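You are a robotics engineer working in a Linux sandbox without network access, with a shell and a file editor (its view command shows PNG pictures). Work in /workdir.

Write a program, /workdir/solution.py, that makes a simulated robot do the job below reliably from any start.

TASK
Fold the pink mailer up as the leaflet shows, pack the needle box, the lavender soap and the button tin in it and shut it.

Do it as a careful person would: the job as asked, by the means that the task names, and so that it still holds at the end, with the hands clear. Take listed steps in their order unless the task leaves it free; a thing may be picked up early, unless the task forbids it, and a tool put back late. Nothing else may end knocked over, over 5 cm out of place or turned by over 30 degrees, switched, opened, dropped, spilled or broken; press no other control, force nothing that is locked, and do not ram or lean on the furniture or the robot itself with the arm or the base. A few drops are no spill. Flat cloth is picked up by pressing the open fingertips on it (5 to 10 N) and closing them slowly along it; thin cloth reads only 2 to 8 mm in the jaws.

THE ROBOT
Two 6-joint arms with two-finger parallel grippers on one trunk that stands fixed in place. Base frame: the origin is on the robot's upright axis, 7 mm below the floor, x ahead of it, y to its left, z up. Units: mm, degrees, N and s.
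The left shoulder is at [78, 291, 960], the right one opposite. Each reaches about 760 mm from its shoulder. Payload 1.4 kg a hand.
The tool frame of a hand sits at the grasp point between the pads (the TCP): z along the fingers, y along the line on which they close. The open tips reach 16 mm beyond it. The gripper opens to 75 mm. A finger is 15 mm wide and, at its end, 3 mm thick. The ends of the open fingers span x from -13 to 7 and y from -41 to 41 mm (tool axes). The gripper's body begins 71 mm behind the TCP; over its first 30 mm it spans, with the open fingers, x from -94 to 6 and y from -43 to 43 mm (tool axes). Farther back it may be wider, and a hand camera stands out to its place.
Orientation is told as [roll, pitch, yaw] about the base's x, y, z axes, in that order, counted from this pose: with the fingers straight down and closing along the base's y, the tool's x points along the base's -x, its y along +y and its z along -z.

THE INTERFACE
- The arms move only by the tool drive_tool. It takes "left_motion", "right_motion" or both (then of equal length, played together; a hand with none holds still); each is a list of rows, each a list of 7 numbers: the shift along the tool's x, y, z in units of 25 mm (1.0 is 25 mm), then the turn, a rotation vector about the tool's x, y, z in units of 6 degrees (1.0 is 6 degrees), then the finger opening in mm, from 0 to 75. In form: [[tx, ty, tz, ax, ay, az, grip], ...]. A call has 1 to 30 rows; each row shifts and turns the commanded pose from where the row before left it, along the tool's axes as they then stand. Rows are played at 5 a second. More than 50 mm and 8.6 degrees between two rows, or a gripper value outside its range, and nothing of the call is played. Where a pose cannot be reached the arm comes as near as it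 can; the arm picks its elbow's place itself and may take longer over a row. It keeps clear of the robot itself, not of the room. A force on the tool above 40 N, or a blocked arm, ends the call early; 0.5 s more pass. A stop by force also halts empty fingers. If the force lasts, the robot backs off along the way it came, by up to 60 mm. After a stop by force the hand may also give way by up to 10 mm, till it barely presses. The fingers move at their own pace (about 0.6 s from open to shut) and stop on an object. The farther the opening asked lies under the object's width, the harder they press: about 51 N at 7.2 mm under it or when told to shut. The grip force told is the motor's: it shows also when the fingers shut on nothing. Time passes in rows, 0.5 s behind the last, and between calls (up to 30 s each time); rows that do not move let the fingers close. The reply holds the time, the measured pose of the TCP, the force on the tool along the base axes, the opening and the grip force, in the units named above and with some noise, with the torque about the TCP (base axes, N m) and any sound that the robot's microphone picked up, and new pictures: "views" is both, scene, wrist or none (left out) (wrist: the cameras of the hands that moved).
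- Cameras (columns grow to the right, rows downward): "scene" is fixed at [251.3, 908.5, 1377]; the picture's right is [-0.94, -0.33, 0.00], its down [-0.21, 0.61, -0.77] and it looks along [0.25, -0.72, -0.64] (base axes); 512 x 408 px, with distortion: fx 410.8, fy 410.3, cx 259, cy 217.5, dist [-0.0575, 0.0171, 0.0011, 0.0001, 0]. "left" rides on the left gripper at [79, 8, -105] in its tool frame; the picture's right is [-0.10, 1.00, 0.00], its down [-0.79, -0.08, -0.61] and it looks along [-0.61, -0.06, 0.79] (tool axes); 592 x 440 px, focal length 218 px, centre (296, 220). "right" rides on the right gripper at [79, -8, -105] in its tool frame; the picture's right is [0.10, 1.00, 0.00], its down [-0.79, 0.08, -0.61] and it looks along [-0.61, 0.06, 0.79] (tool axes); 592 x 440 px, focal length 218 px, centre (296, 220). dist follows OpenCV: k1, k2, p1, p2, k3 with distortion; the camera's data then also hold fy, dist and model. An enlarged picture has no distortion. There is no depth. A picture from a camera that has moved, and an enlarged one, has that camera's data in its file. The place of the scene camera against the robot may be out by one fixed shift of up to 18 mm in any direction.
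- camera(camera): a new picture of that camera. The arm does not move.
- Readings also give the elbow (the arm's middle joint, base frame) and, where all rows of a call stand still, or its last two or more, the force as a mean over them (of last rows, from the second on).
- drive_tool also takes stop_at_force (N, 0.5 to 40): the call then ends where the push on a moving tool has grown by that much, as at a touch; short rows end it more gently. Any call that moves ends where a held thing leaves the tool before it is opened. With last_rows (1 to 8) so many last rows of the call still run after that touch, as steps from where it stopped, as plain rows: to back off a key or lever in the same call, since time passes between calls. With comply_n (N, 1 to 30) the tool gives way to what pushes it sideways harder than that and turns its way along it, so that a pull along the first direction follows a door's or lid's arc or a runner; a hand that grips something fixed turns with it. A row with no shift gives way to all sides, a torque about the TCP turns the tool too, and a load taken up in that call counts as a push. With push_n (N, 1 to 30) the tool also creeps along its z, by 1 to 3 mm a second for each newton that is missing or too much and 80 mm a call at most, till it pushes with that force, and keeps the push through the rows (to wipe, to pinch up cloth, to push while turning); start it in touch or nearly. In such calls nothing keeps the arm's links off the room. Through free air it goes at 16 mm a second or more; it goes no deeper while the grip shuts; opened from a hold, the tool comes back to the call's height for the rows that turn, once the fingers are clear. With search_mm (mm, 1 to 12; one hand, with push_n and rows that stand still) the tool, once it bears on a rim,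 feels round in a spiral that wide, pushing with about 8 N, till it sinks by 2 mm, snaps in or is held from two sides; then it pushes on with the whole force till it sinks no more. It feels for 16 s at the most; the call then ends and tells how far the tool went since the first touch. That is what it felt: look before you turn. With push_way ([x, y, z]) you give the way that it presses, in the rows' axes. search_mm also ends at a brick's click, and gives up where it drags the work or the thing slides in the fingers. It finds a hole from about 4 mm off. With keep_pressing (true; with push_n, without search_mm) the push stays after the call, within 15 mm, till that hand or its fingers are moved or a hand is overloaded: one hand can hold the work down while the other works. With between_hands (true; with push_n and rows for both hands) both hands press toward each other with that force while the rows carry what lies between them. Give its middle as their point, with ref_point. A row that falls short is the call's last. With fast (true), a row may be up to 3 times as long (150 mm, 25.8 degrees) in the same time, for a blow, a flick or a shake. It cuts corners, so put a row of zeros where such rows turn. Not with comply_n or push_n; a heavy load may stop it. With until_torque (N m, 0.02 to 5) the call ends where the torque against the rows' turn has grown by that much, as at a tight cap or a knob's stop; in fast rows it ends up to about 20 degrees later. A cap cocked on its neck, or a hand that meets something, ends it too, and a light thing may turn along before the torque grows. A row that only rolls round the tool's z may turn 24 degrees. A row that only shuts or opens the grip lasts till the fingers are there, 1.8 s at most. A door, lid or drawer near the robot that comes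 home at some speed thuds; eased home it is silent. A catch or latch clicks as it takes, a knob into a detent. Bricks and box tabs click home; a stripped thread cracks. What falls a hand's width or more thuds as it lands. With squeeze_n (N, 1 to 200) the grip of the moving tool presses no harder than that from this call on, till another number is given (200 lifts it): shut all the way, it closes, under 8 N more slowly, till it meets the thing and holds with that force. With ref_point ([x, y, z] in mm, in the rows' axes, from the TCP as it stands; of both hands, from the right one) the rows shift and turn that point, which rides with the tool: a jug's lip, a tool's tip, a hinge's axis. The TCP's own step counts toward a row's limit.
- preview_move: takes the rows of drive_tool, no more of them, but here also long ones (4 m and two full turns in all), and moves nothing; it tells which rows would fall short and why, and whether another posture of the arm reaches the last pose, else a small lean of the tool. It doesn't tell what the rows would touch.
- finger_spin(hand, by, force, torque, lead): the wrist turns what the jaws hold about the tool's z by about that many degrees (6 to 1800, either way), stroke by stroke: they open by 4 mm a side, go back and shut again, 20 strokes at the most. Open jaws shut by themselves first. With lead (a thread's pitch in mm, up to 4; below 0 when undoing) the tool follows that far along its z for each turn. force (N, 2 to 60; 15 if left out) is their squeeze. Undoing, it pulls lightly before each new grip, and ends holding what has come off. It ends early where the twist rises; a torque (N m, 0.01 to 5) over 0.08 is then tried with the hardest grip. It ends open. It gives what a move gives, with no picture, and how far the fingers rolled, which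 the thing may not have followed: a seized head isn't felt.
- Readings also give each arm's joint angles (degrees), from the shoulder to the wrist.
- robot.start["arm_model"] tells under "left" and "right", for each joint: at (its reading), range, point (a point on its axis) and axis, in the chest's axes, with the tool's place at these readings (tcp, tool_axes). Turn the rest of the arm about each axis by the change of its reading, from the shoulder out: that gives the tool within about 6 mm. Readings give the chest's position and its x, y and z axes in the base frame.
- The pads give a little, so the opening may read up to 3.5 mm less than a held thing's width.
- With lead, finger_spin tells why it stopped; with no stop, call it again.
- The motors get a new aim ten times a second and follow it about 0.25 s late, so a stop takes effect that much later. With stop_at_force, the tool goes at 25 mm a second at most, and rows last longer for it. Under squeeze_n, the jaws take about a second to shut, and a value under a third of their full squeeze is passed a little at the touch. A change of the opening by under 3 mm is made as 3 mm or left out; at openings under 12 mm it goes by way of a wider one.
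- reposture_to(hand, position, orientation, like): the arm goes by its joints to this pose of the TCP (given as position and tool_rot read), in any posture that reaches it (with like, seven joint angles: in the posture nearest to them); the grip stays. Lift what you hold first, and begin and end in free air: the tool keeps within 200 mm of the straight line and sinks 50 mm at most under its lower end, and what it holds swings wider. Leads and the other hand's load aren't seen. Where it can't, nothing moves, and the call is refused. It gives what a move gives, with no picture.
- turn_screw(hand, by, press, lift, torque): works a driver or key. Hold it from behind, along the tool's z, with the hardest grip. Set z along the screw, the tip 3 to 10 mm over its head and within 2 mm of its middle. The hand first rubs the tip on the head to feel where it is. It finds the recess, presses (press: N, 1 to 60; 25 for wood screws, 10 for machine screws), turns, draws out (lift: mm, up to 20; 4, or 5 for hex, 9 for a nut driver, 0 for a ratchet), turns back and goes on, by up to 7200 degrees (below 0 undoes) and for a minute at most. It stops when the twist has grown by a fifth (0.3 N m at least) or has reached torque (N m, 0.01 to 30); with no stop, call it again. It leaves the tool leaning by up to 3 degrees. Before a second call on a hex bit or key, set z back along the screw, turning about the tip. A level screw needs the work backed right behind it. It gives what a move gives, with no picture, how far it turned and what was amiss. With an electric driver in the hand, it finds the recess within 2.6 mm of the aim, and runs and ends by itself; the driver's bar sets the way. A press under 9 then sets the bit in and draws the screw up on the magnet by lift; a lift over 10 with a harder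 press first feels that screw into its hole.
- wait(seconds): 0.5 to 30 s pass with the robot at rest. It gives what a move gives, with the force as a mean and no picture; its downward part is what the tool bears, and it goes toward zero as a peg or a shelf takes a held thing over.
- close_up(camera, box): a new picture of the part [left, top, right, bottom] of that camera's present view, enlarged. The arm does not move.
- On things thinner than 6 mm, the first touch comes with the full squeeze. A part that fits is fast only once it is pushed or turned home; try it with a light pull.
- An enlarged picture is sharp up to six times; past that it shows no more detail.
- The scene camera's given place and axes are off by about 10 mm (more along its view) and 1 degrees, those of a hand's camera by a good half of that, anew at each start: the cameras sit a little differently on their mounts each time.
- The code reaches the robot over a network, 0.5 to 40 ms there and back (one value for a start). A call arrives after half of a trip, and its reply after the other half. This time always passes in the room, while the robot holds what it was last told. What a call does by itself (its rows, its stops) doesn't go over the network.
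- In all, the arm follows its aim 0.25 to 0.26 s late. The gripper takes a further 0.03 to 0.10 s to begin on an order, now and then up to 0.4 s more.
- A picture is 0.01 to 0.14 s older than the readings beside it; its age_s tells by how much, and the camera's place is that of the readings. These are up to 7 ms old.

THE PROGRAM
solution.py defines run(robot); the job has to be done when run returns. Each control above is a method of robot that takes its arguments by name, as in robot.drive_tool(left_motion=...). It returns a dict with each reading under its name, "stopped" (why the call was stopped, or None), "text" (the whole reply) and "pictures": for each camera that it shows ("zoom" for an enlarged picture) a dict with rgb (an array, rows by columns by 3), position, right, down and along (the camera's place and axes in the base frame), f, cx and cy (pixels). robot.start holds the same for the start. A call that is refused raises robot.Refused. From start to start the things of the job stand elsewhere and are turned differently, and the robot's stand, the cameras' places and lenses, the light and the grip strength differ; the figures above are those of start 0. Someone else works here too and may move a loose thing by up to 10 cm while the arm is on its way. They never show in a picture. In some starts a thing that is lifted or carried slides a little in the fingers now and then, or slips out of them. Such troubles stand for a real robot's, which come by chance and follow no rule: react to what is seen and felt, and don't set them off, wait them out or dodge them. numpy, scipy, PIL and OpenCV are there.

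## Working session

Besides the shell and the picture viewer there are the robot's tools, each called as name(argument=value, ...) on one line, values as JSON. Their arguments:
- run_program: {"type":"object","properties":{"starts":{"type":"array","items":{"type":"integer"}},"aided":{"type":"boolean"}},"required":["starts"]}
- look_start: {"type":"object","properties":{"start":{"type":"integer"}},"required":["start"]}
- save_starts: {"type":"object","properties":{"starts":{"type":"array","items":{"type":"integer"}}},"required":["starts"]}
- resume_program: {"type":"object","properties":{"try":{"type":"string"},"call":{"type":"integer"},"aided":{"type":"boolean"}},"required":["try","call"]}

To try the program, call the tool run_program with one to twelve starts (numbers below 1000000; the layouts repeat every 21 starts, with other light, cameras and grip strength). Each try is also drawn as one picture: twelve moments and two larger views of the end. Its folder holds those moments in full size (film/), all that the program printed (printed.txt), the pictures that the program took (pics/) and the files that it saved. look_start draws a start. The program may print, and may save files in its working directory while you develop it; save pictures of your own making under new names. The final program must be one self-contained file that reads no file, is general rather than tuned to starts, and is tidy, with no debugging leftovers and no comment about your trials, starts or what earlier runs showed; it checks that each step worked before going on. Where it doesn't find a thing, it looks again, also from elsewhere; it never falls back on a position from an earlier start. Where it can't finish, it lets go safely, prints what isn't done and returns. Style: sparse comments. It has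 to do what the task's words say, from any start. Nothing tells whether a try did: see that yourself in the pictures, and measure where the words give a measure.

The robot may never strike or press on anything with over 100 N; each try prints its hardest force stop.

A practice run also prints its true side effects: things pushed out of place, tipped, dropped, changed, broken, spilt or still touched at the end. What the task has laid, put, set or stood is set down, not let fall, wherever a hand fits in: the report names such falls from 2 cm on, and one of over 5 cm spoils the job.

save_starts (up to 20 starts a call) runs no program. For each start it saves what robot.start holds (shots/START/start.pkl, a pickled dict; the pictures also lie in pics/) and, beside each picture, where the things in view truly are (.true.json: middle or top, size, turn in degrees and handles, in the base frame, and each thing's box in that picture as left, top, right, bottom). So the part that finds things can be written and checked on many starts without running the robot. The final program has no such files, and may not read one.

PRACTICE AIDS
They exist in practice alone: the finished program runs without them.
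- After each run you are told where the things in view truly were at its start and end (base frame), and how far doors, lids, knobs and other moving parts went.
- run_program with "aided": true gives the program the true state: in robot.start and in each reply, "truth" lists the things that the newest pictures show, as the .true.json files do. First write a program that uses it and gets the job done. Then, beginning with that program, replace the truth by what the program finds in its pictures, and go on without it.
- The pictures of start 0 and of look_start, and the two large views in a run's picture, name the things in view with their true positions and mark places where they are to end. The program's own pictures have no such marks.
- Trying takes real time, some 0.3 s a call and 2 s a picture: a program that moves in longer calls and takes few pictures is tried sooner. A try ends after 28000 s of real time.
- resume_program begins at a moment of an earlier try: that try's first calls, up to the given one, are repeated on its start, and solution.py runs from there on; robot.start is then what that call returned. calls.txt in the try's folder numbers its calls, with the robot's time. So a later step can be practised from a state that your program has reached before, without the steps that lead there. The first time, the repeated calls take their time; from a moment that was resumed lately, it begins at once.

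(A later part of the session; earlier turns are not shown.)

View /workdir/runs/088_start5/film.png

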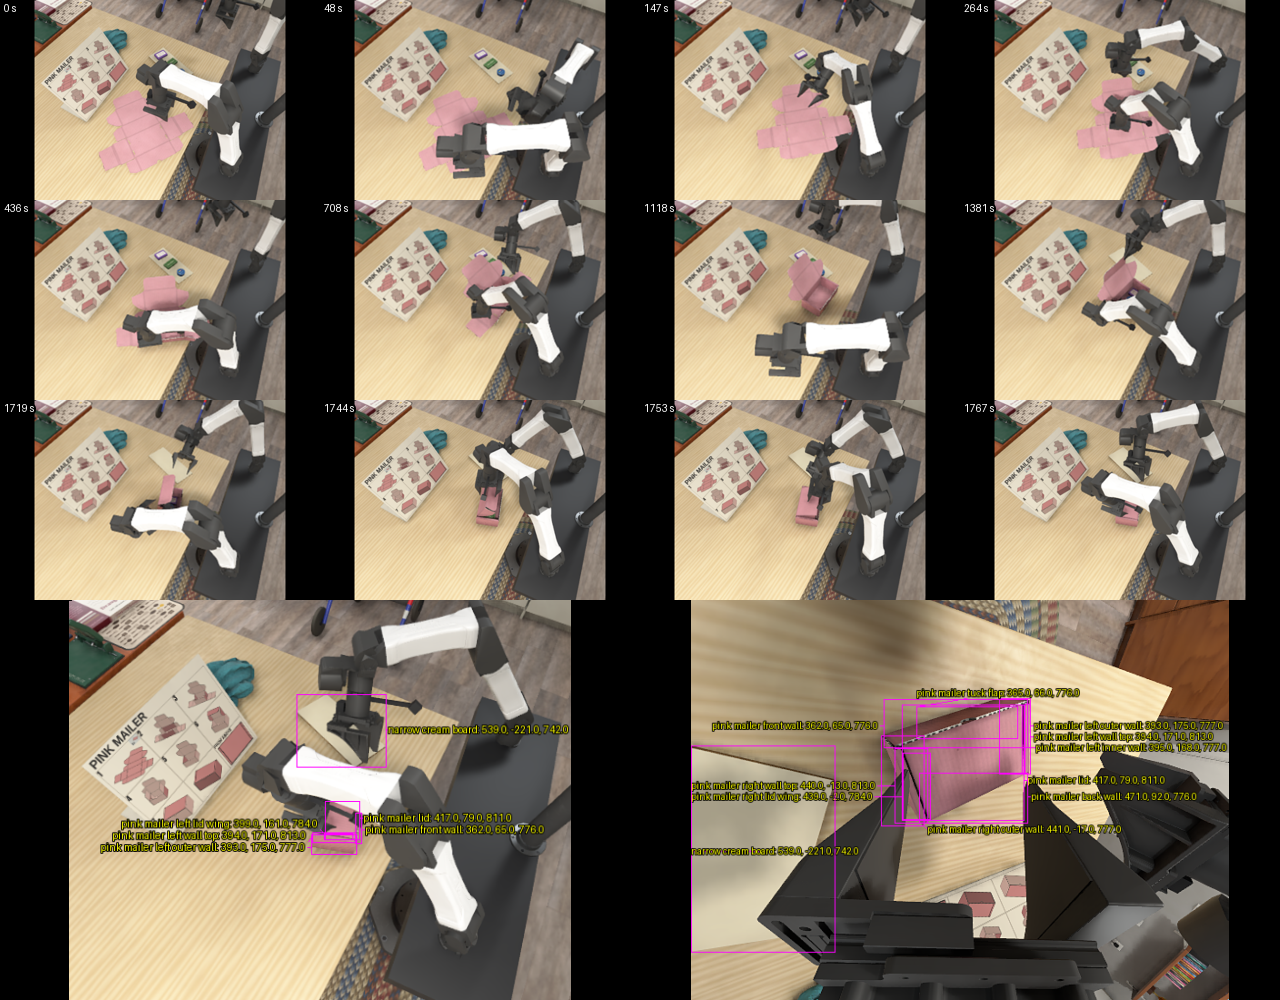

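```bash
cd /workdir; for s in 2 4 8 16; do ./lg.sh 088 $s | sed 's/things[^|]*|/|/g'; done
```

```text
--- runs/088_start2
 calibrate 0.51 0.93|bias [-0.2 3.8 0.9] 1.2 [359.8 381.8 735.9] y-64.8 |B [320 215 -40] 15 2|S [333 263 -41] 8 l|== 50 [340, 252] y-41 |plan 21 l calibrate 0.63 0.86|bias [-1.8 5.2 2.2] 0.6 [338.2 257.2 737.2] y-40.4 things [-1 -4.4 -0.9] -0 [0.6 -3.8 0.2] 3 [0.8 -2.8 -0.7] 28
>> start_lid plan 21 l == 114 [337, 250] y-40 lid=12
>> start_front plan 3 l == 132 [338, 250] y-40 front=14 lid=16
>> fold_front plan 5 r == 156 [340, 251] y-40 front=84 fe-=-11 fe+=-11
>> raise_back plan 7 l == 175 [340, 252] y-40 front=79 lid=7
>> start_lid B [320 200 -40] 14 1|S [335 260 -40] 1 l|== 186 [339, 253] y-41 |S [335 260 -40] 1 l|== 197 front=77|plan 21 l == 213 [340, 256] y-41 lid=19
>> raise_back B None 1 29|plan 7 l == 233 [340, 253] y-41 front=74 lid=8
>> start_lid B [320 200 -40] 14 1|S [335 260 -40] 1 l|== 244 |S [335 260 -40] 1 l|== 255 [339, 254] y-41 front=72|S [335 260 -40] 1 l|== 267 |S [335 260 -40] 1 l|== 279 front=70|S [335 260 -40] 1 l|== 291 [338, 254] y-41 |S [335 260 -40] 1 l|== 302 [339, 253] y-41 front=69|S [335 260 -40] 1 l|== 314 [338, 254] y-41 |plan 21 l == 330 [335, 252] y-39 lid=20
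>> fold_front plan 5 r == 350 [338, 254] y-39 front=88 fe-=-17 fe+=-17
>> raise_back B None 1 29|plan 7 l == 369 front=78 lid=8
>> start_lid B [320 200 -40] 14 1|S [335 260 -40] 1 l|== 381 [338, 255] y-40 |S [335 260 -40] 1 l|== 392 [339, 254] y-41 front=76|S [335 260 -40] 1 l|== 404 [337, 255] y-41 |S [320 200 -40] 1 l|== 416 [324, 194] y-41 front=74|B None 8 29|plan 14 l == 432 lid=20
>> fold_front B None -2 29|plan 4 r == 451 [330, 198] y-40 front=91 fe-=-26 fe+=-26
>> raise_back B None -3 29|plan 3 l == 470 lid=8|GAVE UP start_lid keeps failing|
--- runs/088_start4
 calibrate 0.67 0.88|bias [2.7 0.6 -1.8] -0.1 [404.7 229.6 749.2] y-148.1 |plan 22 r calibrate 0.60 0.89|bias [1 2.1 -0.7] 0.2 [403 231.1 750.3] y-147.8 things [-1 -3 0.6] 2 [-1.4 -4 0.2] 1 [0.7 -1.8 0.6] 48
>> start_lid plan 22 r == 92 [402, 229] y-148 lid=11
>> start_front plan 1 r == 109 [405, 232] y-148 front=19 lid=14
>> fold_front plan 12 l == 130 [407, 231] y-149 front=83 fe-=-11 fe+=-11
>> raise_back plan 2 r == 149 back=28 lid=22
>> fold_back B [395 140 -115] 15 1|S [395 140 -115] 1 l|== 158 [393, 142] y-115 front=82|plan 16 r == 180 [394, 141] y-116 front=69 back=71 lid=-33 be-=-5 be+=-5
>> fold_ear front 1 plan 19 r == 201 [393, 141] y-116 front=84 fe+=53
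>> fold_ear front 1 plan 13 r == 222 fe+=81
>> fold_ear back 1 plan 23 r == 242 lid=-35 be+=53
>> fold_ear back 1 plan 20 l == 261 [394, 142] y-116 be+=78
>> fold_ear front -1 plan 11 l == 281 fe-=82
>> fold_ear back -1 plan 12 l == 304 be-=0
>> fold_ear back -1 plan 12 l == 325 [394, 143] y-115 lid=-37 be-=81
>> start_side 1 plan 15 r == 340 
>> start_side 1 B None 9 29|plan 15 r == 354 i+=30
>> raise_side 1 plan 2 r == 372 
>> raise_side 1 B None -4 29|plan 2 r == 390 
>> raise_side 1 B None -4 29|plan 2 r == 408 
>> raise_side 1 B None -4 29|plan 2 r == 426 i+=31|GAVE UP raise_side keeps failing|
--- runs/088_start8
 calibrate 0.47 0.93|bias [-8.2 0.1 -3 ] -0.3 [439.8 91.1 744 ] y-105.3 |B [395 80 -150] 10 1|S [402 138 -139] 25 r|== 41 [413, 157] y-135 |S [376 107 -149] 13 l|== 52 [373, 117] y-144 |plan 10 r calibrate 0.58 0.80|bias [-15.3 2.8 -1.5] 0.8 [357.7 119.8 745.5] y-143.2 things [-0.7 -3.4 0.1] 2 [1.3 -4 0 ] -0 [-1.5 -3.4 -0.5] 25
>> start_lid plan 10 r == 114 [372, 118] y-144 lid=12
>> start_front plan 2 r == 132 [375, 120] y-144 front=19 lid=15
>> fold_front plan 7 l == 152 [375, 119] y-144 front=86 fe-=-24 fe+=-24
>> raise_back plan 2 r == 173 [375, 124] y-146 back=29 lid=19
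>> fold_back B [410 125 -115] 18 3|S [410 125 -115] 1 l|== 182 [430, 122] y-116 front=83|plan 19 r == 205 [427, 124] y-116 front=73 back=71 lid=-34 fe-=-18 be-=-4 be+=-4
>> fold_ear front 1 plan 20 r == 224 [426, 125] y-116 front=86 fe+=53
>> fold_ear front 1 plan 13 r == 243 fe+=82
>> fold_ear back 1 plan 21 r == 261 lid=-37 be+=54
>> fold_ear back 1 plan 20 l == 281 [427, 126] y-116 be+=81
>> fold_ear front -1 plan 12 l == 301 fe-=81
>> fold_ear back -1 plan 12 l == 324 back=59 fe-=72
>> fold_ear back -1 plan 10 l == 347 back=51
>> fold_back B [380 155 -125] 24 13|S [380 155 -125] 1 l|== 356 [398, 149] y-125 back=53|B None 21 29|plan 27 r == 377 [398, 150] y-125 front=80 back=72 lid=-32
>> fold_ear back -1 B None 9 29|plan 15 l == 398 back=57
>> fold_ear back -1 B None 5 29|plan 11 l == 420 back=51 lid=-34
>> fold_back B None 20 29|plan 26 r == 440 back=71 lid=-31|GAVE UP fold_ear keeps failing|
--- runs/088_start16
 calibrate 0.68 0.90|bias [-3.9 -0.5 0.7] -1.3 [453.1 248.5 733.7] y-205.3 |B [380 215 -145] 16 1|S [409 214 -189] 11 l|== 38 [425, 204] y169 |plan 9 r calibrate 0.72 0.91|bias [-3.2 -2.6 0.2] -1.3 [421.8 201.4 733.2] y-192.3 things [0.7 -4.4 -0.2] 1 [3.2 -6.9 -0.2] 3 [-0.2 -3.2 -0.3] -16
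>> start_lid plan 9 r == 99 lid=14
>> start_front plan 9 r == 115 [426, 205] y169 front=12 lid=17
>> fold_front plan 13 l == 138 [427, 200] y168 front=84 fe-=-14 fe+=-14
>> raise_back B [395 125 -150] 6 1|S [395 125 -150] 1 l|== 148 [400, 130] y-149 |plan 4 r == 168 [400, 140] y-153 back=20 lid=30
>> raise_back B None -4 29|plan 2 r == 187 back=27
>> fold_back B [395 65 -110] 13 1|S [395 65 -110] 1 l|== 198 [400, 71] y-109 front=81|plan 13 r == 219 front=67 back=73 lid=-36 be-=-11 be+=-11
>> fold_ear front 1 plan 28 r == 239 front=84 fe-=-12 fe+=53
>> fold_ear front 1 plan 10 r == 258 [400, 72] y-109 front=83 fe+=82
>> fold_ear back 1 plan 22 r == 276 lid=-38 be+=54
>> fold_ear back 1 plan 19 l == 296 be+=81
>> fold_ear front -1 plan 12 l == 316 front=85 fe-=82
>> fold_ear back -1 plan 13 l == 337 back=63 fe-=71
>> fold_ear back -1 plan 11 l == 360 back=54 fe-=68 be-=-10
>> fold_ear back -1 plan 10 l == 383 [401, 72] y-109 
>> fold_back B [440 155 -125] 42 23|S [440 155 -125] 1 l|== 392 [441, 154] y-124 front=82 be-=-7|B None 31 29|plan 37 r == 412 [441, 155] y-124 front=76 back=74 lid=-32
>> fold_ear back -1 B [380 65 -100] 15 1|S [380 65 -100] 1 l|== 423 [386, 68] y-99 front=74 back=66 lid=-36|B None 7 29|plan 13 l == 444 [387, 68] y-99 back=56 be-=-10|GAVE UP fold_ear keeps failing|
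```

```bash
cd /workdir && cat > /tmp/t.py <<'E'
exec(open('/workdir/exp/sim.py').read())
verbose()
for st,f in(('088_start2/156',lambda H:H.raise_back()),('088_start0/142',lambda H:H.raise_back()),('088_start4/354',lambda H:H.raise_side(1)),('088_start5/338',lambda H:H.raise_side(1)),('088_start8/301',lambda H:H.fold_ear('back',-1)),('088_start5/301',lambda H:H.fold_ear('back',-1))):
    H=fake_job(st);print(st,fmt(H.mailer));f(H)
E
OMP_NUM_THREADS=1 python3 /tmp/t.py; cat runs/088_start4/calls.txt | sed -n 355,366p | cut -c1-200
```

```text
088_start2/156 [338.2 256.2 737.2] y-39.4 front=84 lid=16 fe-=-11 w-=1 fe+=-11
plan 7 left       [  0.  -18.    1.4] z [-0.   0.5 -0.9] x [ 0.  -0.9 -0.5] [65. 71. 46. 33. -7. 13.] -1
      [-101.2  234.8    0.3] z [ 0.7 -0.2 -0.6] x [-0.3 -1.   0. ] [ 48.  69.  65.  63. -48.  20.] -1
      [-96.4 221.1   0.3] z [ 0.7 -0.2 -0.6] x [-0.3 -1.   0. ] [ 47.  66.  72.  59. -48.  19.] -1
      [-91.9 203.9  40.8] z [ 0.7 -0.2 -0.6] x [-0.3 -1.   0. ] [ 47.  57.  80.  59. -48.  18.] -1
      [-90.1 177.8  82.5] z [ 0.7 -0.2 -0.6] x [-0.3 -1.   0. ] [ 46.  47.  89.  60. -48.  18.] -1
      [-88.8 140.5 114.2] z [ 0.7 -0.2 -0.6] x [-0.3 -1.   0. ] [ 45.  36. 100.  59. -48.  17.] -1
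      [-88.5  98.4 134. ] z [ 0.7 -0.2 -0.6] x [-0.3 -1.   0. ] [ 45.  26. 112.  57. -48.  16.] -1
      [-88.5  54.9 139.9] z [ 0.7 -0.2 -0.6] x [-0.3 -1.   0. ] [ 44.  17. 123.  53. -49.  14.] -1
088_start0/142 [376.1 128.5 748.6] y-30.8 front=83 lid=16 fe-=-11 w-=1 fe+=-11
plan 3 left       [ -0.  -18.    1.4] z [ 0.  0. -1.] x [-1.   0.3  0. ] [49. 67. 49. 64.  0. 95.] -1
      [-100.4  233.    -0.4] z [ 0.5 -0.4 -0.8] x [-0.1 -0.9  0.4] [ 34.  52.  97.  40. -39. -22.] -1
      [-95.6 219.4  -0.4] z [ 0.5 -0.4 -0.8] x [-0.1 -0.9  0.4] [ 32.  50. 101.  37. -39. -24.] -1
      [-91.5 202.2  41.8] z [ 0.5 -0.4 -0.8] x [-0.1 -0.9  0.4] [ 30.  41. 106.  39. -40. -27.] -1
      [-89.6 174.8  83.6] z [ 0.5 -0.4 -0.8] x [-0.1 -0.9  0.4] [ 28.  31. 112.  42. -40. -30.] -1
      [-88.6 136.7 115.6] z [ 0.5 -0.4 -0.8] x [-0.1 -0.9  0.4] [ 24.  20. 119.  42. -40. -35.] -1
      [-88.5  96.2 134.3] z [ 0.5 -0.4 -0.8] x [-0.1 -0.9  0.4] [ 20.  11. 127.  40. -40. -41.] -1
      [-88.5  54.4 139.8] z [ 0.5 -0.4 -0.8] x [-0.1 -0.9  0.4] [ 14.   2. 135.  35. -39. -49.] -1
088_start4/354 [395.3 145.  750.3] y-114.8 front=84 back=71 lid=-37 tuck=-1 fe-=82 be-=81 fe+=81 be+=77 w+=1 i+=30
plan 2 right       [-50.   -5.    1.4] z [ 0.3  0.2 -0.9] x [-0.8 -0.5 -0.3] [-14.  33. 113.  27. -19.  70.] -1
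      [280.5  -8.   -1.4] z [-0.5 -0.2 -0.9] x [ 0.8  0.2 -0.5] [ 33.  17. 145.  -0.  24. -43.] -1
      [266.9  -8.   -1.4] z [-0.5 -0.2 -0.9] x [ 0.8  0.2 -0.5] [ 35.  19. 142.  -0.  24. -42.] -1
      [235.8  -8.   34.8] z [-0.5 -0.2 -0.9] x [ 0.8  0.2 -0.5] [ 38.  16. 134.  10.  23. -38.] -1
      [198.   -8.   79.3] z [-0.5 -0.2 -0.9] x [ 0.8  0.2 -0.5] [ 41.  15. 122.  22.  21. -35.] -1
      [144.2  -8.  102.6] z [-0.5 -0.2 -0.9] x [ 0.8  0.2 -0.5] [ 44.  22. 106.  29.  20. -32.] -1
      [101.1  -8.  104.4] z [-0.5 -0.2 -0.9] x [ 0.8  0.2 -0.5] [ 46.  30.  94.  33.  19. -30.] -1
      [67.2 -8.  95.5] z [-0.5 -0.2 -0.9] x [ 0.8  0.2 -0.5] [ 48.  37.  84.  34.  19. -29.] -1
088_start5/338 [371.8   3.3 740.7] y-104.5 front=85 back=71 lid=-36 tuck=-1 fe-=75 be-=80 fe+=82 be+=80 w+=1 i+=31
plan 2 right       [-50.   -5.    1.4] z [-0.   0.2 -1. ] x [ 0.  -1.  -0.2] [-37.  43.  98.  30.   4. -22.] -1
      [246.4  -8.   -0.9] z [-0.5 -0.2 -0.9] x [-0.2 -0.9  0.3] [ -8.  36. 127.  27.  29.  19.] -1
      [234.6  -8.    2.4] z [-0.5 -0.2 -0.9] x [-0.2 -0.9  0.3] [ -6.  35. 127.  26.  29.  22.] -1
      [209.2  -8.   49. ] z [-0.5 -0.2 -0.9] x [-0.2 -0.9  0.3] [ -1.  27. 125.  33.  30.  27.] -1
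      [173.1  -8.   83.4] z [-0.5 -0.2 -0.9] x [-0.2 -0.9  0.3] [  6.  22. 121.  38.  30.  35.] -1
      [138.4  -8.  100.9] z [-0.5 -0.2 -0.9] x [-0.2 -0.9  0.3] [ 11.  21. 118.  39.  30.  41.] -1
      [101.2  -8.  104.5] z [-0.5 -0.2 -0.9] x [-0.2 -0.9  0.3] [ 17.  23. 114.  38.  30.  48.] -1
      [67.1 -8.  95.3] z [-0.5 -0.2 -0.9] x [-0.2 -0.9  0.3] [ 22.  27. 110.  35.  29.  53.] -1
088_start8/301 [411.6 129.6 745.5] y-115.2 front=86 back=71 lid=-37 tuck=-1 fe-=81 be-=-4 fe+=82 be+=81 w+=1
plan 12 left       [130.    0.    1.4] z [-0.3 -0.2 -0.9] x [ 0.2  0.9 -0.2] [ 46.  38. 108.  21.  15. -93.] -1
      [-153.8   65.5   64.6] z [ 0.7  0.3 -0.7] x [-0.6 -0.4 -0.7] [  5.  60.  55.  72. -45.  95.] 28
      [-132.9   74.2   42. ] z [ 0.7  0.3 -0.7] x [-0.6 -0.4 -0.7] [  2.  60.  61.  64. -45.  92.] -1
      [-129.2   43.1   46.6] z [ 0.6  0.2 -0.8] x [-0.7 -0.4 -0.6] [  2.  51.  74.  59. -40.  91.] 0
      [-119.4   30.6   47.4] z [ 0.4  0.4 -0.8] x [-0.5 -0.6 -0.6] [ -1.  36. 100.  29. -32.  59.] -1
      [-105.5   23.2   47.9] z [ 0.2  0.5 -0.9] x [-0.2 -0.8 -0.5] [ -7.  29. 112.  14. -17.  30.] -1
      [-89.7  22.1  48. ] z [-0.1  0.5 -0.9] x [ 0.1 -0.9 -0.5] [-13.  26. 117.   7.  -1.   4.] -1
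      [-74.9  27.5  47.6] z [-0.3  0.4 -0.9] x [ 0.4 -0.7 -0.5] [-20.  28. 113.  12.  15. -23.] -1
      [-63.5  38.5  46.9] z [-0.4  0.2 -0.9] x [ 0.7 -0.5 -0.5] [-24.  35. 100.  29.  26. -50.] -1
      [-63.5  38.5  46.9] z [-0.4  0.2 -0.9] x [ 0.7 -0.5 -0.5] [-24.  35. 100.  29.  26. -50.] -1
      [-76.2  25.1  46.6] z [-0.3  0.4 -0.9] x [ 0.4 -0.8 -0.5] [-19.  27. 115.  10.  12. -20.] -1
      [-93.7  16.2  43.5] z [-0.   0.6 -0.8] x [ 0.  -0.8 -0.6] [-11.  24. 125.  -3.  -7.  10.] -1
      [-93.7  16.2  43.5] z [-0.   0.6 -0.8] x [ 0.  -0.8 -0.6] [-11.  24. 125.  -3.  -7.  10.] 28
      [-93.1  -2.1  69.7] z [-0.   0.6 -0.8] x [ 0.  -0.8 -0.6] [-10.  17. 127.   2.  -8.  11.] -1
088_start5/301 [371.8   3.3 740.7] y-104.5 front=85 back=71 lid=-36 tuck=-1 fe-=81 be-=-4 fe+=82 be+=80 w+=1
plan 10 left       [130.   -0.    1.4] z [-0.   0.3 -0.9] x [-0.5 -0.8 -0.3] [ 34.  24. 133.   9. -15.  76.] -1
      [-153.8   65.4   64.7] z [ 0.7  0.3 -0.7] x [-0.6 -0.4 -0.7] [ -9.  36. 101.  27. -43.  61.] 28
      [-132.9   74.    42.1] z [ 0.7  0.3 -0.7] x [-0.6 -0.4 -0.7] [-12.  40. 101.  20. -42.  58.] -1
      [-129.2   43.1   46.6] z [ 0.6  0.2 -0.8] x [-0.7 -0.4 -0.6] [-14.  34. 107.  21. -37.  57.] 0
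      [-119.4   30.6   47.4] z [ 0.4  0.4 -0.8] x [-0.5 -0.6 -0.6] [-21.  26. 120.   5. -20.  28.] -1
      [-105.5   23.2   47.9] z [ 0.2  0.5 -0.9] x [-0.2 -0.8 -0.5] [-28.  25. 120.   5.  -2.   1.] -1
      [-89.7  22.1  48. ] z [-0.1  0.5 -0.9] x [ 0.1 -0.9 -0.5] [-35.  27. 116.  10.  14. -25.] -1
      [-74.9  27.5  47.6] z [-0.3  0.4 -0.9] x [ 0.4 -0.7 -0.5] [-40.  34. 103.  27.  26. -53.] -1
      [-63.5  38.5  46.9] z [-0.4  0.2 -0.9] x [ 0.7 -0.5 -0.5] [-41.  46.  83.  51.  30. -81.] -1
      [-63.5  38.5  46.9] z [-0.4  0.2 -0.9] x [ 0.7 -0.5 -0.5] [-41.  46.  83.  51.  30. -81.] -1
      [-76.2  25.1  46.6] z [-0.3  0.4 -0.9] x [ 0.4 -0.8 -0.5] [-39.  33. 106.  23.  24. -50.] -1
      [-93.7  16.2  43.5] z [-0.   0.6 -0.8] x [ 0.  -0.8 -0.6] [-35.  24. 126.  -3.  12. -18.] -1
      [-93.7  16.2  43.5] z [-0.   0.6 -0.8] x [ 0.  -0.8 -0.6] [-35.  24. 126.  -3.  12. -18.] 28
      [-93.1  -2.1  69.7] z [-0.   0.6 -0.8] x [ 0.  -0.8 -0.6] [-36.  17. 128.   2.  13. -19.] -1
355 931.4 s drive_tool
356 941.8 s drive_tool
357 942.5 s drive_tool
358 943.3 s drive_tool
359 944.2 s drive_tool
360 945.7 s drive_tool
361 947.5 s drive_tool
362 949.2 s drive_tool
363 950.7 s drive_tool
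364 952.1 s drive_tool
365 955.4 s drive_tool
366 957.7 s drive_tool
```

```bash
cd /workdir && cat > exp/cur.py <<'E'
@logged
def run(robot):
    H=resume(robot,'088_start2/156');Hands.quiet=0;n=Hands.note
    def note(H,arm,tag):
        n(H,arm,tag);H.rig.view(arm)
    Hands.note=note;b=Hands.begin
    def begin(H,p):
        r=b(H,p);H.note(r[0],'first');return r
    Hands.begin=begin
    H.raise_back()
E
./build.sh exp/cur.py
```

```text
(no output)
```

resume_program(try="088_start2", call=156, aided=true)

```text
start 2: the program ran to its end; ended at 465 s after 34 calls; force stops 0; side effects: none; picture: runs/089_start2/film.png
truly, at the start (base frame, mm): pink mailer middle [360.0, 378.0, 735.0], turned -66.0 degrees; needle box middle [606.0, 18.0, 750.0], turned -10.0 degrees; pink mailer inside top [364.0, 379.0, 737.0], turned -66.0 degrees; lavender soap middle [628.0, 111.0, 750.0], turned -19.0 degrees; button tin middle [583.0, -74.0, 750.0], turned -14.0 degrees; pink mailer front wall middle [276.0, 340.0, 735.0], turned to 0.0 degrees (shut 90.0, open 0.0); pink mailer back wall middle [445.0, 416.0, 735.0], turned to -0.0 degrees (shut 90.0, open 0.0); pink mailer right outer wall middle [416.0, 255.0, 735.0], turned to -0.0 degrees (shut 90.0, open 0.0); pink mailer left outer wall middle [304.0, 501.0, 735.0], turned to -0.0 degrees (shut 90.0, open 0.0); pink mailer right front ear middle [326.0, 231.0, 735.0], turned to -0.0 degrees (shut 90.0, open 0.0); pink mailer right back ear middle [493.0, 306.0, 735.0], turned to 0.0 degrees (shut 90.0, open 0.0); pink mailer left front ear middle [227.0, 450.0, 735.0], turned to -0.0 degrees (shut 90.0, open 0.0); pink mailer left back ear middle [394.0, 525.0, 735.0], turned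 to 0.0 degrees (shut 90.0, open 0.0); pink mailer right wall top middle [432.0, 219.0, 735.0], turned to 0.0 degrees (shut 90.0, open 0.0); pink mailer left wall top middle [288.0, 537.0, 735.0], turned to 0.0 degrees (shut 90.0, open 0.0); pink mailer lid middle [528.0, 454.0, 735.0], turned to -0.0 degrees (shut 90.0, open 0.0)
truly, at the end (base frame, mm): pink mailer middle [340.0, 251.0, 735.0], turned -40.0 degrees; needle box middle [606.0, 18.0, 750.0], turned -10.0 degrees; pink mailer inside top [343.0, 254.0, 737.0], turned -40.0 degrees; lavender soap middle [628.0, 111.0, 750.0], turned -19.0 degrees; button tin middle [583.0, -74.0, 750.0], turned -14.0 degrees; pink mailer tuck flap middle [466.0, 403.0, 895.0], turned to -1.3 degrees (shut 90.0, open 0.0); pink mailer lid middle [434.0, 365.0, 823.0], turned to 19.7 degrees (shut 90.0, open 0.0); pink mailer left lid wing middle [345.0, 437.0, 823.0], turned to 1.4 degrees (shut 90.0, open 0.0); pink mailer front wall middle [300.0, 202.0, 771.0], turned to 78.6 degrees (shut 90.0, open 0.0); pink mailer right front ear middle [389.0, 122.0, 769.0], turned to -10.9 degrees (shut 90.0, open 0.0); pink mailer back wall middle [395.0, 318.0, 757.0], turned to 35.7 degrees (shut 90.0, open 0.0); pink mailer right outer wall middle [444.0, 165.0, 735.0], turned to 0.0 degrees (shut 90.0, open 0.0); pink mailer left back ear middle [302.0, 393.0, 756.0], turned to 0.0 degrees (shut 90.0, open 0.0); pink mailer right lid wing middle [522.0, 292.0, 823.0], turned to -0.0 degrees (shut 90.0, open 0.0); pink mailer right back ear middle [487.0, 240.0, 756.0], turned to 0.0 degrees (shut 90.0, open 0.0); pink mailer right wall top middle [475.0, 140.0, 735.0], turned to -0.0 degrees (shut 90.0, open 0.0)
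truly, parts that move: pink mailer front wall turns from 90 (shut) to 0 (open) degrees: 0 at the start, 0 to 147.3 on the way, 78.6 at the end; pink mailer back wall turns from 90 (shut) to 0 (open) degrees: -0 at the start, -1.3 to 76.3 on the way, 35.7 at the end; pink mailer right outer wall turns from 90 (shut) to 0 (open) degrees: -0 at the start, -0 to -0 on the way, 0 at the end; pink mailer left outer wall turns from 90 (shut) to 0 (open) degrees: -0 at the start, -6.5 to 0.3 on the way, 0.2 at the end; pink mailer right front ear turns from 90 (shut) to 0 (open) degrees: -0 at the start, -27.9 to -0 on the way, -10.9 at the end; pink mailer right back ear turns from 90 (shut) to 0 (open) degrees: 0 at the start, 0 to 0 on the way, 0 at the end; pink mailer left front ear turns from 90 (shut) to 0 (open) degrees: -0 at the start, -27.9 to -0 on the way, -10.9 at the end; pink mailer left back ear turns from 90 (shut) to 0 (open) degrees: 0 at the start, 0 to 0 on the way, 0 at the end
== 190 back=36 lid=20 w-=1
DONE
```

```bash
cd /workdir && cat runs/089_start2/log.txt; ls runs/089_start2/pics | grep png | tr '\n' ' '; sed -n 157,176p runs/088_start2/calls.txt | tr '\n' ' '; sed -n 157,170p runs/089_start2/calls.txt | tr '\n' ' '; python3 mont.py v/a.png 3 0.7 $(ls runs/089_start2/pics/*left.png | head -3) $(ls runs/089_start2/pics/*scene.png | head -3)
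```

```text
plan 7 left 161 first l -102,234,3 e -1,-0,2 F -2,-2,2  [340, 251, 735] y-40 front=79 lid=12 fe-=-11 fe+=-11
164 g1.00 l -100,227,4 e -3,6,4 F -3,6,-2  
167 g0.99 l -97,211,46 e -5,7,5 F -4,6,-2  back=6 lid=28 w-=5
170 g1.14 l -95,181,84 e -5,4,1 F -4,7,-2  back=16 lid=40 w-=10
173 g1.38 l -91,144,115 e -2,4,1 F -2,6,-2  back=33 lid=44 w-=4
176 g1.24 l -88,97,136 e 0,-2,2 F -1,5,-2  back=56 lid=41
179 g1.27 l -87,55,142 e 1,-0,2 F -2,6,1  back=76 lid=37
182 g1.27 l -87,55,142 e 1,-0,2 F -0,5,1  
== 190 back=36 lid=20 w-=1
DONE
193_zoom.png 199_scene.png 200_left.png 202_scene.png 203_left.png 205_scene.png 206_left.png 208_scene.png 209_left.png 211_scene.png 212_left.png 214_scene.png 215_left.png 217_scene.png 218_left.png 220_scene.png 221_left.png 226_left.png 227_right.png 228_zoom.png 157 416.0 s drive_tool 158 425.9 s drive_tool 159 435.9 s drive_tool 160 436.9 s drive_tool 161 437.6 s drive_tool 162 438.3 s drive_tool 163 439.5 s drive_tool 164 440.8 s drive_tool 165 441.9 s drive_tool 166 443.1 s drive_tool 167 444.2 s drive_tool 168 447.5 s drive_tool 169 450.7 s drive_tool 170 452.8 s drive_tool 171 458.7 s drive_tool 172 465.1 s drive_tool 173 465.1 s camera 174 465.2 s camera 175 465.2 s close_up 176 473.1 s drive_tool 157 415.9 s drive_tool 158 425.9 s drive_tool 159 435.9 s drive_tool 160 436.6 s drive_tool 161 436.6 s camera 162 436.6 s camera 163 437.4 s drive_tool 164 437.4 s camera 165 437.4 s camera 166 438.7 s drive_tool 167 438.7 s camera 168 438.7 s camera 169 439.9 s drive_tool 170 439.9 s camera 
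```

View /workdir/v/a.png

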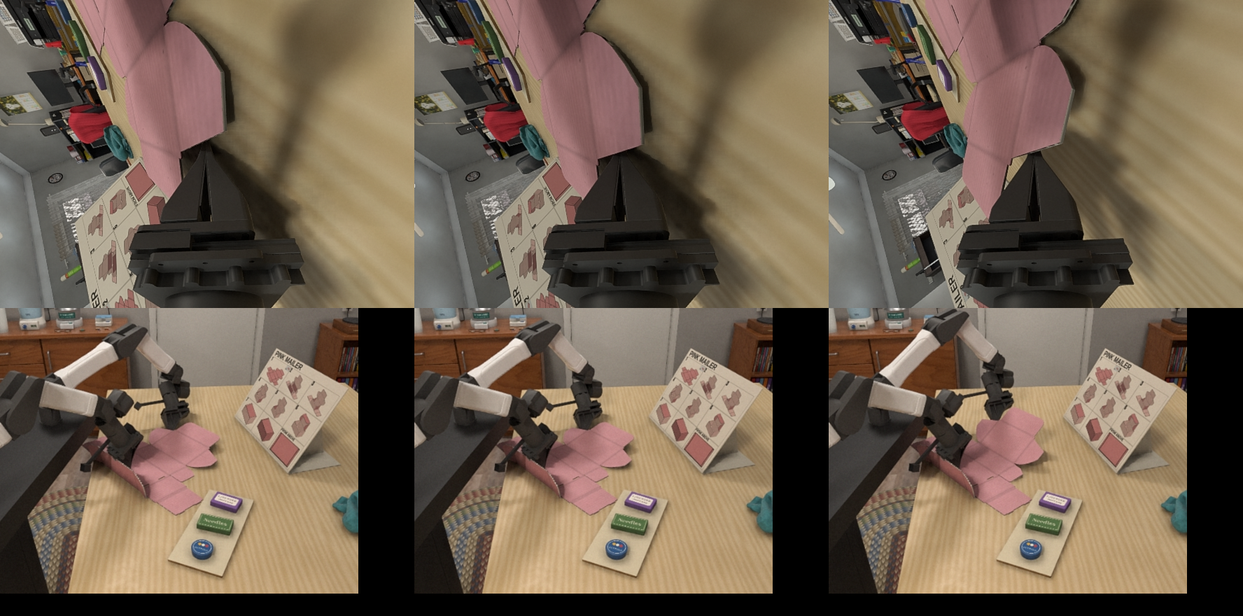

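```bash
cd /workdir && python3 - <<'E'
exec(open('exp/ed.py').read())
f='src/55_strokes.py'
between(f,"    point = dict(at=at, wish=lambda tools: beyond(slope(tools), 45, 10)","def poking",
'''    def wish(tools):
        return beyond(slope(tools), 45, 10) + beyond(-tools[..., 0] @ normal, 0.2, 0.12)

    point = dict(at=at, wish=wish, shape=shape, step=10)
    if gap <= 0:
        point.update(push=force * normal, touch=[edge[0], PANELS[edge[0]][0]])
    return dict(point, **more)


def shoving(shapes, edge, force, **more):
    """A stroke that pushes a panel on through some shapes."""
    return [behind(shapes[0], edge, gap=12, **more)] + [
        behind(shape, edge, force * min(i, 1), -8 * (i < 2), **more) for i, shape in enumerate(shapes)]


''')
sub(f,"""        place = rim(actual or shape, edge)[0]
        return dict(at=lambda tools: place - back * tools[..., 2], shape=actual or shape, options=pinching(normal),
                    wish=""","""        place, _, across = rim(actual or shape, edge)
        return dict(at=lambda tools: place - back * np.cross(across, np.cross(tools[..., 2], across)),
                    shape=actual or shape, options=pinching(normal),
                    wish=""")
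f='src/70_job.py'
sub(f,"angles(mailer['front'], 158)","angles(mailer['front'], 161)")
sub(f,"(side * 0.6, v)), 28, 32,","(side * 0.6, v)), 32, 36,")
between(f,"        if not second:\n            self.mailer = path[4]","        self.rig.move(arm, dict(grip=24, rows=8))",
'''        clicks, descent = self.rig.clicks, [*path[5:-1], dict(path[-1], push=-11 * Z)]
        for wall, grip in ('back', 13), ('front', 16), ('back', 13), ('front', 16):
            if not second:
                self.mailer = path[4]['shape'].folded({'front': 85, 'back': self.mailer['back'] if descent else 85})
                self.change_hold(clasps(self.mailer, wall, -side))
                self.note(self.holder, '.' + wall)  # DEBUG
            self.rig.move(arm, *descent, dict(grip=0), squeeze_n=6)
            if not second:
                self.rig.move(self.holder, dict(at=self.holder.tip + 3 * Z, push=0 * Z, rows=3))
            self.note(arm, '.palm')  # DEBUG
            self.rig.move(arm, dict(push=-24 * Z, spot=PALM_EDGE, rows=3), dict(rows=4), squeeze_n=30)
            self.rig.move(arm, dict(grip=grip, rows=7))
            self.note(arm, f'.g{grip}')  # DEBUG
            if self.rig.clicks >= clicks + 2:
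                break
            self.rig.move(arm, dict(push=-11 * Z, grip=0, rows=5), squeeze_n=8)
            descent = []
''')
sub(f,"    def roll_side(self, side):",'''    def open_side(self, side):
        """Unroll a side that has not caught, so that it clears the ears again."""
        def recipe(mailer):
            now = vec(*[mailer[crease] for crease in side_panels(side)[:3]])
            shapes = [mailer.folded(side_folds(side, values)) for values in (*np.linspace(now, (50, 8, 22), 5), (45, 20, 42))]
            return ([leading(shapes, (('inner', side), (side * 233, -33), (side, -1)), 30, steady=40, ease=50)],
                    pins(mailer, [(-side * u, -5) for u in (50, 65)], 20))

        arm, path = self.prepare(recipe, SQUARE, 40)
        self.guide(arm, path[1:], squeeze_n=30)
        self.look(side_folds(side, (45, 25, 52)))

    def roll_side(self, side):''')
sub(f,"""            if not self.rolled(side):
                yield self.raise_side if""","""            if not self.rolled(side):
                if mailer['top', side] + mailer['inner', side] > 95:
                    yield self.open_side, side
                yield self.raise_side if""")
f='src/60_work.py'
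between(f,"        pinch = [dict(at=near, step=12)","        self.holder = arm",
'''        pinch = [dict(at=near, step=12), dict(grip=0, rows=7), dict(push=point['push'] / 2)] if self.opening else []
        self.rig.move(arm, *self.travel(arm, above, self.opening), *pinch, dict(at=point['at'], axes=point['axes'], step=5),
                      dict(push=point['push'], rows=3), squeeze_n=22)
''')
sub(f,"beyond(-POSES[..., 0], -375, 5)).ravel()","beyond(-POSES[..., 0], -min(goal[0], 375), 5)).ravel()")
E
./build.sh; cat > /tmp/t.py <<'E'
exec(open('/workdir/exp/sim.py').read())
verbose()
for st,f in(('088_start4/354',lambda H:H.raise_side(1)),('088_start0/380',lambda H:H.open_side(1)),):
    H=fake_job(st);print(st,fmt(H.mailer));f(H)
E
OMP_NUM_THREADS=1 python3 /tmp/t.py;  OMP_NUM_THREADS=1 python3 exp/walk.py 0 2 4 5 8 16
```

```text
088_start4/354 [395.3 145.  750.3] y-114.8 front=84 back=71 lid=-37 tuck=-1 fe-=82 be-=81 fe+=81 be+=77 w+=1 i+=30
plan 3 right       [-50.   -5.    1.4] z [-0.   0.2 -1. ] x [ 0.  -1.  -0.2] [-17.  35. 109.  26.  -1.   8.] -1
      [258.2  -8.   -0.7] z [-0.2  0.  -1. ] x [-0.5 -0.9  0.1] [ 33.  22. 136.  13.   5.  88.] -1
      [238.5  -8.    2.8] z [-0.2  0.  -1. ] x [-0.5 -0.9  0.1] [ 35.  24. 132.  15.   5.  90.] -1
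      [213.2  -8.   49.9] z [-0.2  0.  -1. ] x [-0.5 -0.9  0.1] [ 38.  19. 123.  28.   5.  93.] -1
      [181.   -8.   82.1] z [-0.2  0.  -1. ] x [-0.5 -0.9  0.1] [ 40.  21. 113.  37.   4.  95.] -1
      [139.4  -8.  101.2] z [-0.2  0.  -1. ] x [-0.5 -0.9  0.1] [ 43.  26. 100.  45.   4.  98.] -1
      [101.8  -8.  105. ] z [-0.2  0.  -1. ] x [-0.5 -0.9  0.1] [ 45.  33.  88.  49.   3. 100.] -1
      [67.2 -8.  95.6] z [-0.2  0.  -1. ] x [-0.5 -0.9  0.1] [ 46.  41.  77.  52.   3. 101.] -1
088_start0/380 [394.7 226.6 748.6] y-103.8 front=84 back=73 lid=-38 tuck=-1 fe-=81 be-=82 w-=1 fe+=82 be+=81 w+=1 o+=52 t+=38 i+=74
   best pose None 54 29
plan 60 None 2 1380s cpu 39 shifts 8 packn=31
0 1292s cpu 43 shifts 7 tuck_in=37
4 1259s cpu 34 shifts 4
5 1259s cpu 31 shifts 4
8 1288s cpu 32 shifts 5
16 1329s cpu 38 shifts 6Traceback (most recent call last):
  File "/tmp/t.py", line 4, in <module>
    H=fake_job(st);print(st,fmt(H.mailer));f(H)
                                           ~^^^
  File "/tmp/t.py", line 3, in <lambda>
    for st,f in(('088_start4/354',lambda H:H.raise_side(1)),('088_start0/380',lambda H:H.open_side(1)),):
                                                                                       ~~~~~~~~~~~^^^
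  File "<string>", line 1733, in open_side
  File "<string>", line 29, in _prepare
  File "<string>", line 1502, in prepare
  File "<string>", line 2073, in begin
  File "<string>", line 1507, in begin
Trouble: the hands do not reach
```

```bash
cd /workdir && cat > /tmp/t.py <<'E'
exec(open('/workdir/exp/sim.py').read())
H=fake_job('088_start0/380')
for pose in (H.mailer.pose,(420,40,-88),(383,-3,-105)):
  for side in 1,-1:
    mailer=H.mailer.moved(*pose).folded({**side_folds(1,(90,90,90)),**side_folds(side,(52,38,74))})
    now = vec(*[mailer[crease] for crease in side_panels(side)[:3]])
    shapes = [mailer.folded(side_folds(side, values)) for values in (*np.linspace(now, (50, 8, 22), 5), (45, 20, 42))]
    S=[leading(shapes, (('inner', side), (side * 233, -33), (side*k, -1)), 30, 30,steady=st, ease=50) for k,st in((1,40),(0,6))]
    shapes = [mailer.folded(side_folds(side, values)) for values in (*np.linspace(now, (70, 12, 30), 4), (50, 22, 48))]
    S+=[leading(shapes, (('inner', side), (side * 233, -33), (side*k, -1)), 30, 30,steady=st, ease=50) for k,st in((.3,6),)]
    print(pose,side);why(H,S)
E
OMP_NUM_THREADS=1 python3 /tmp/t.py | grep -v holds
```

```text
[ 394.7  226.6 -103.8] 1
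   0 left [28, 84, 99, 99, 99, 99, 99, 99, 99, 99] [28, 52, 52, 0, 0, 0, 0, 0, 0, 0]
   0 right [99, 99, 99, 99, 99, 99, 99, 99, 99, 99] [99, 99, 99, 99, 99, 0, 0, 31, 31, 99]
   1 left [30, 85, 99, 99, 99, 99, 99, 99, 99, 99] [30, 54, 54, 2, 2, 2, 2, 2, 2, 1]
   1 right [99, 99, 99, 99, 99, 99, 99, 99, 99, 99] [99, 99, 99, 99, 99, 2, 2, 32, 32, 99]
   2 left [29, 83, 99, 99, 99, 99, 99, 99, 99] [29, 53, 53, 1, 1, 1, 1, 1, 1]
   2 right [99, 99, 99, 99, 99, 99, 99, 99, 99] [99, 99, 99, 99, 99, 99, 99, 99, 99]
[ 394.7  226.6 -103.8] -1
   0 left [16, 71, 99, 99, 99, 99, 99, 99, 99, 99] [16, 52, 52, 0, 0, 0, 0, 0, 0, 0]
   0 right [1, 1, 2, 3, 99, 99, 99, 99, 99, 99] [1, 1, 1, 0, 99, 99, 99, 99, 99, 99]
   1 left [18, 72, 99, 99, 99, 99, 99, 99, 99, 99] [18, 54, 54, 1, 1, 1, 0, 1, 1, 1]
   1 right [3, 6, 9, 12, 99, 99, 99, 99, 99, 99] [3, 3, 3, 1, 99, 99, 99, 99, 99, 99]
   2 left [17, 70, 99, 99, 99, 99, 99, 99, 99] [17, 53, 53, 1, 1, 0, 0, 0, 1]
   2 right [2, 4, 6, 8, 99, 99, 99, 99, 99] [2, 2, 2, 0, 99, 99, 99, 99, 99]
(420, 40, -88) 1
   0 left [1, 2, 2, 3, 4, 5, 39, 40, 40, 40] [1, 1, 1, 0, 0, 0, 0, 0, 0, 0]
   0 right [99, 99, 99, 99, 99, 99, 99, 99, 99, 99] [99, 72, 72, 0, 0, 0, 0, 0, 0, 0]
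   1 left [3, 6, 9, 12, 15, 18, 23, 24, 25, 26] [3, 3, 3, 1, 0, 0, 1, 0, 0, 1]
   1 right [99, 99, 99, 99, 99, 99, 99, 99, 99, 99] [99, 73, 73, 1, 0, 0, 0, 0, 0, 0]
   2 left [2, 4, 6, 8, 10, 12, 13, 14, 16] [2, 2, 2, 0, 0, 0, 0, 0, 1]
   2 right [99, 99, 99, 99, 99, 99, 99, 99, 99] [99, 72, 72, 1, 1, 0, 0, 0, 1]
(420, 40, -88) -1
   0 left [99, 99, 99, 99, 99, 99, 99, 99, 99, 99] [99, 39, 39, 0, 0, 0, 0, 0, 0, 0]
   0 right [1, 2, 2, 3, 4, 15, 99, 99, 99, 99] [1, 1, 1, 0, 0, 0, 0, 0, 0, 0]
   1 left [99, 99, 99, 99, 99, 99, 99, 99, 99, 99] [99, 40, 40, 1, 0, 0, 1, 0, 0, 1]
   1 right [3, 6, 9, 12, 15, 18, 31, 31, 32, 36] [3, 3, 3, 0, 0, 0, 1, 0, 0, 1]
   2 left [99, 99, 99, 99, 99, 99, 99, 99, 99] [99, 40, 40, 1, 0, 0, 0, 0, 1]
   2 right [2, 4, 6, 8, 10, 12, 13, 14, 15] [2, 2, 2, 0, 0, 0, 0, 0, 0]
(383, -3, -105) 1
   0 left [1, 2, 3, 4, 5, 5, 20, 20, 20, 20] [1, 1, 1, 0, 0, 0, 0, 0, 0, 0]
   0 right [99, 99, 99, 99, 99, 99, 99, 99, 99, 99] [99, 99, 99, 99, 0, 0, 0, 0, 0, 0]
   1 left [3, 7, 10, 13, 16, 18, 21, 23, 24, 26] [3, 3, 3, 2, 2, 1, 2, 2, 2, 1]
   1 right [99, 99, 99, 99, 99, 99, 99, 99, 99, 99] [99, 99, 99, 99, 2, 2, 2, 2, 2, 1]
   2 left [2, 5, 7, 9, 11, 12, 14, 15, 16] [2, 2, 2, 1, 1, 1, 1, 1, 1]
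   2 right [99, 99, 99, 99, 99, 99, 99, 99, 99] [99, 99, 99, 99, 1, 1, 1, 1, 1]
(383, -3, -105) -1
   0 left [99, 99, 99, 99, 99, 99, 99, 99, 99, 99] [99, 99, 99, 0, 0, 0, 0, 0, 0, 0]
   0 right [1, 2, 2, 3, 4, 8, 99, 99, 99, 99] [1, 1, 1, 0, 0, 0, 99, 0, 0, 0]
   1 left [99, 99, 99, 99, 99, 99, 99, 99, 99, 99] [99, 99, 99, 1, 0, 0, 1, 0, 0, 1]
   1 right [3, 6, 9, 12, 15, 18, 99, 99, 99, 99] [3, 3, 3, 1, 1, 1, 99, 1, 1, 1]
   2 left [99, 99, 99, 99, 99, 99, 99, 99, 99] [99, 99, 99, 1, 0, 0, 0, 0, 1]
   2 right [2, 4, 6, 8, 10, 12, 13, 14, 16] [2, 2, 2, 0, 0, 0, 0, 0, 0]
```

```bash
cd /workdir && python3 - <<'E'
exec(open('exp/ed.py').read())
f='src/70_job.py'
between(f,"    def open_side(self, side):","    def roll_side","")
sub(f,"""                if mailer['top', side] + mailer['inner', side] > 95:
                    yield self.open_side, side
""","")
sub(f,"else clasps(mailer, 'front', -side))","else clasps(mailer, held, -side))")
sub(f,"""        second = self.mailer['outer', -side] > 75
""","""        second = self.mailer['outer', -side] > 75
        held = 'front' if self.mailer['top', side] + self.mailer['inner', side] < 85 else 'back'
""")
sub(f,"""            if not second:
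                self.mailer = path[4]['shape'].folded({'front': 85, 'back': self.mailer['back'] if descent else 85})
""","""            if not second and wall != held:
                self.mailer = path[4]['shape'].folded({'front': 85, 'back': self.mailer['back'] if descent else 85})
                held = wall
""")
E
./build.sh; cat > /tmp/t.py <<'E'
exec(open('/workdir/exp/sim.py').read())
for st,f in(('088_start0/380',lambda H:H.roll_side(1)),):
    H=fake_job(st);print(st,fmt(H.mailer));f(H)
E
OMP_NUM_THREADS=1 python3 /tmp/t.py; ./mk.sh 088_start0/380 'H.roll_side(1)'
```

```text
088_start0/380 [394.7 226.6 748.6] y-103.8 front=84 back=73 lid=-38 tuck=-1 fe-=81 be-=82 w-=1 fe+=82 be+=81 w+=1 o+=52 t+=38 i+=74
plan 12 right 
```

resume_program(try="088_start0", call=380, aided=true)

```text
start 0: the program ran to its end; ended at 1009 s after 10 calls; force stops 1, the hardest at 199 N; side effects: swap box left back ear is still touched; swap box right inner is still touched; picture: runs/090_start0/film.png
truly, at the start (base frame, mm): pink mailer middle [424.0, 273.0, 748.0], turned -23.0 degrees; needle box middle [448.0, -164.0, 763.0], turned -107.0 degrees; pink mailer inside top [425.0, 276.0, 750.0], turned -23.0 degrees; lavender soap middle [536.0, -198.0, 763.0], turned -116.0 degrees; button tin middle [359.0, -130.0, 763.0], turned -111.0 degrees; pink mailer left front ear middle [278.0, 235.0, 748.0], turned to -0.0 degrees (shut 90.0, open 0.0); pink mailer front wall middle [388.0, 187.0, 748.0], turned to 0.0 degrees (shut 90.0, open 0.0); pink mailer left outer wall middle [299.0, 325.0, 748.0], turned to -0.0 degrees (shut 90.0, open 0.0); pink mailer left wall top middle [263.0, 341.0, 748.0], turned to 0.0 degrees (shut 90.0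, open 0.0); pink mailer left inner wall middle [227.0, 356.0, 748.0], turned to 0.0 degrees (shut 90.0, open 0.0); pink mailer right front ear middle [499.0, 142.0, 748.0], turned to -0.0 degrees (shut 90.0, open 0.0); pink mailer left back ear middle [349.0, 404.0, 748.0], turned to 0.0 degrees (shut 90.0, open 0.0); pink mailer back wall middle [460.0, 359.0, 748.0], turned to -0.0 degrees (shut 90.0, open 0.0); pink mailer right outer wall middle [548.0, 220.0, 748.0], turned to -0.0 degrees (shut 90.0, open 0.0); pink mailer right wall top middle [585.0, 205.0, 748.0], turned to 0.0 degrees (shut 90.0, open 0.0); narrow cream board middle [448.0, -164.0, 751.0], turned -111.0 degrees
truly, at the end (base frame, mm): pink mailer middle [405.0, 229.0, 748.0], turned -101.0 degrees; needle box middle [448.0, -164.0, 763.0], turned -107.0 degrees; pink mailer inside top [409.0, 228.0, 750.0], turned -101.0 degrees; lavender soap middle [536.0, -198.0, 763.0], turned -116.0 degrees; button tin middle [359.0, -130.0, 763.0], turned -111.0 degrees; pink mailer right outer wall middle [385.0, 133.0, 785.0], turned to 89.7 degrees (shut 90.0, open 0.0); pink mailer right inner wall middle [387.0, 139.0, 786.0], turned to 91.0 degrees (shut 90.0, open 0.0); pink mailer left back ear middle [454.0, 317.0, 783.0], turned to 87.7 degrees (shut 90.0, open 0.0); pink mailer right front ear middle [354.0, 142.0, 784.0], turned to 89.5 degrees (shut 90.0, open 0.0); pink mailer right wall top middle [386.0, 136.0, 821.0], turned to 89.2 degrees (shut 90.0, open 0.0); pink mailer left front ear middle [393.0, 333.0, 784.0], turned to 80.8 degrees (shut 90.0, open 0.0); pink mailer left outer wall middle [432.0, 362.0, 748.0], turned to 0.1 degrees (shut 90.0, open 0.0); pink mailer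 left wall top middle [440.0, 401.0, 749.0], turned to 0.6 degrees (shut 90.0, open 0.0); pink mailer left lid wing middle [513.0, 324.0, 865.0], turned to 1.2 degrees (shut 90.0, open 0.0); pink mailer back wall middle [460.0, 218.0, 785.0], turned to 91.0 degrees (shut 90.0, open 0.0); pink mailer front wall middle [348.0, 241.0, 784.0], turned to 88.1 degrees (shut 90.0, open 0.0)
truly, parts that move: pink mailer left front ear turns from 90 (shut) to 0 (open) degrees: -0 at the start, -28.1 to 144.3 on the way, 80.8 at the end; pink mailer front wall turns from 90 (shut) to 0 (open) degrees: 0 at the start, 0 to 147.5 on the way, 88.1 at the end; pink mailer left outer wall turns from 90 (shut) to 0 (open) degrees: -0 at the start, -0 to 0.7 on the way, 0.1 at the end; pink mailer left wall top turns from 90 (shut) to 0 (open) degrees: 0 at the start, -0.6 to 0.7 on the way, 0.6 at the end; pink mailer left inner wall turns from 90 (shut) to 0 (open) degrees: 0 at the start, -0.5 to 0.5 on the way, 0.5 at the end; pink mailer right front ear turns from 90 (shut) to 0 (open) degrees: -0 at the start, -28.1 to 145.3 on the way, 89.5 at the end; pink mailer left back ear turns from 90 (shut) to 0 (open) degrees: 0 at the start, -27.3 to 145.6 on the way, 87.7 at the end; pink mailer back wall turns from 90 (shut) to 0 (open) degrees: -0 at the start, -0.5 to 146.7 on the way, 91 at the end
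   ## STOP 10 stopped in row 3 (right hand): the force on the tool passed its limit at 199 N (the readings are from after the stop); the commanded pose is now the measured one
GAVE UP stopped in row 3 (right hand): the force on the tool passed its limit at 199 N (the readings are from after the stop); the commanded pose is now the measured one
```

```bash
cd /workdir && cat runs/090_start0/log.txt
```

```text
plan 12 right 385 .hook r 75,26,69 e -7,1,14 F 6,-2,5 w44.3 [405, 229, 748] y-101 fe-=81 be-=89 fe+=113 be+=89 o+=85 t+=13 i+=100
388 .palm r 69,28,62 e -26,2,50 F 5,-5,22 w42.6 fe+=131 be+=111 o+=91 t+=22 i+=91
   ## 10 heard: click, click
   ## STOP 10 stopped in row 3 (right hand): the force on the tool passed its limit at 199 N (the readings are from after the stop); the commanded pose is now the measured one
GAVE UP stopped in row 3 (right hand): the force on the tool passed its limit at 199 N (the readings are from after the stop); the commanded pose is now the measured one
```

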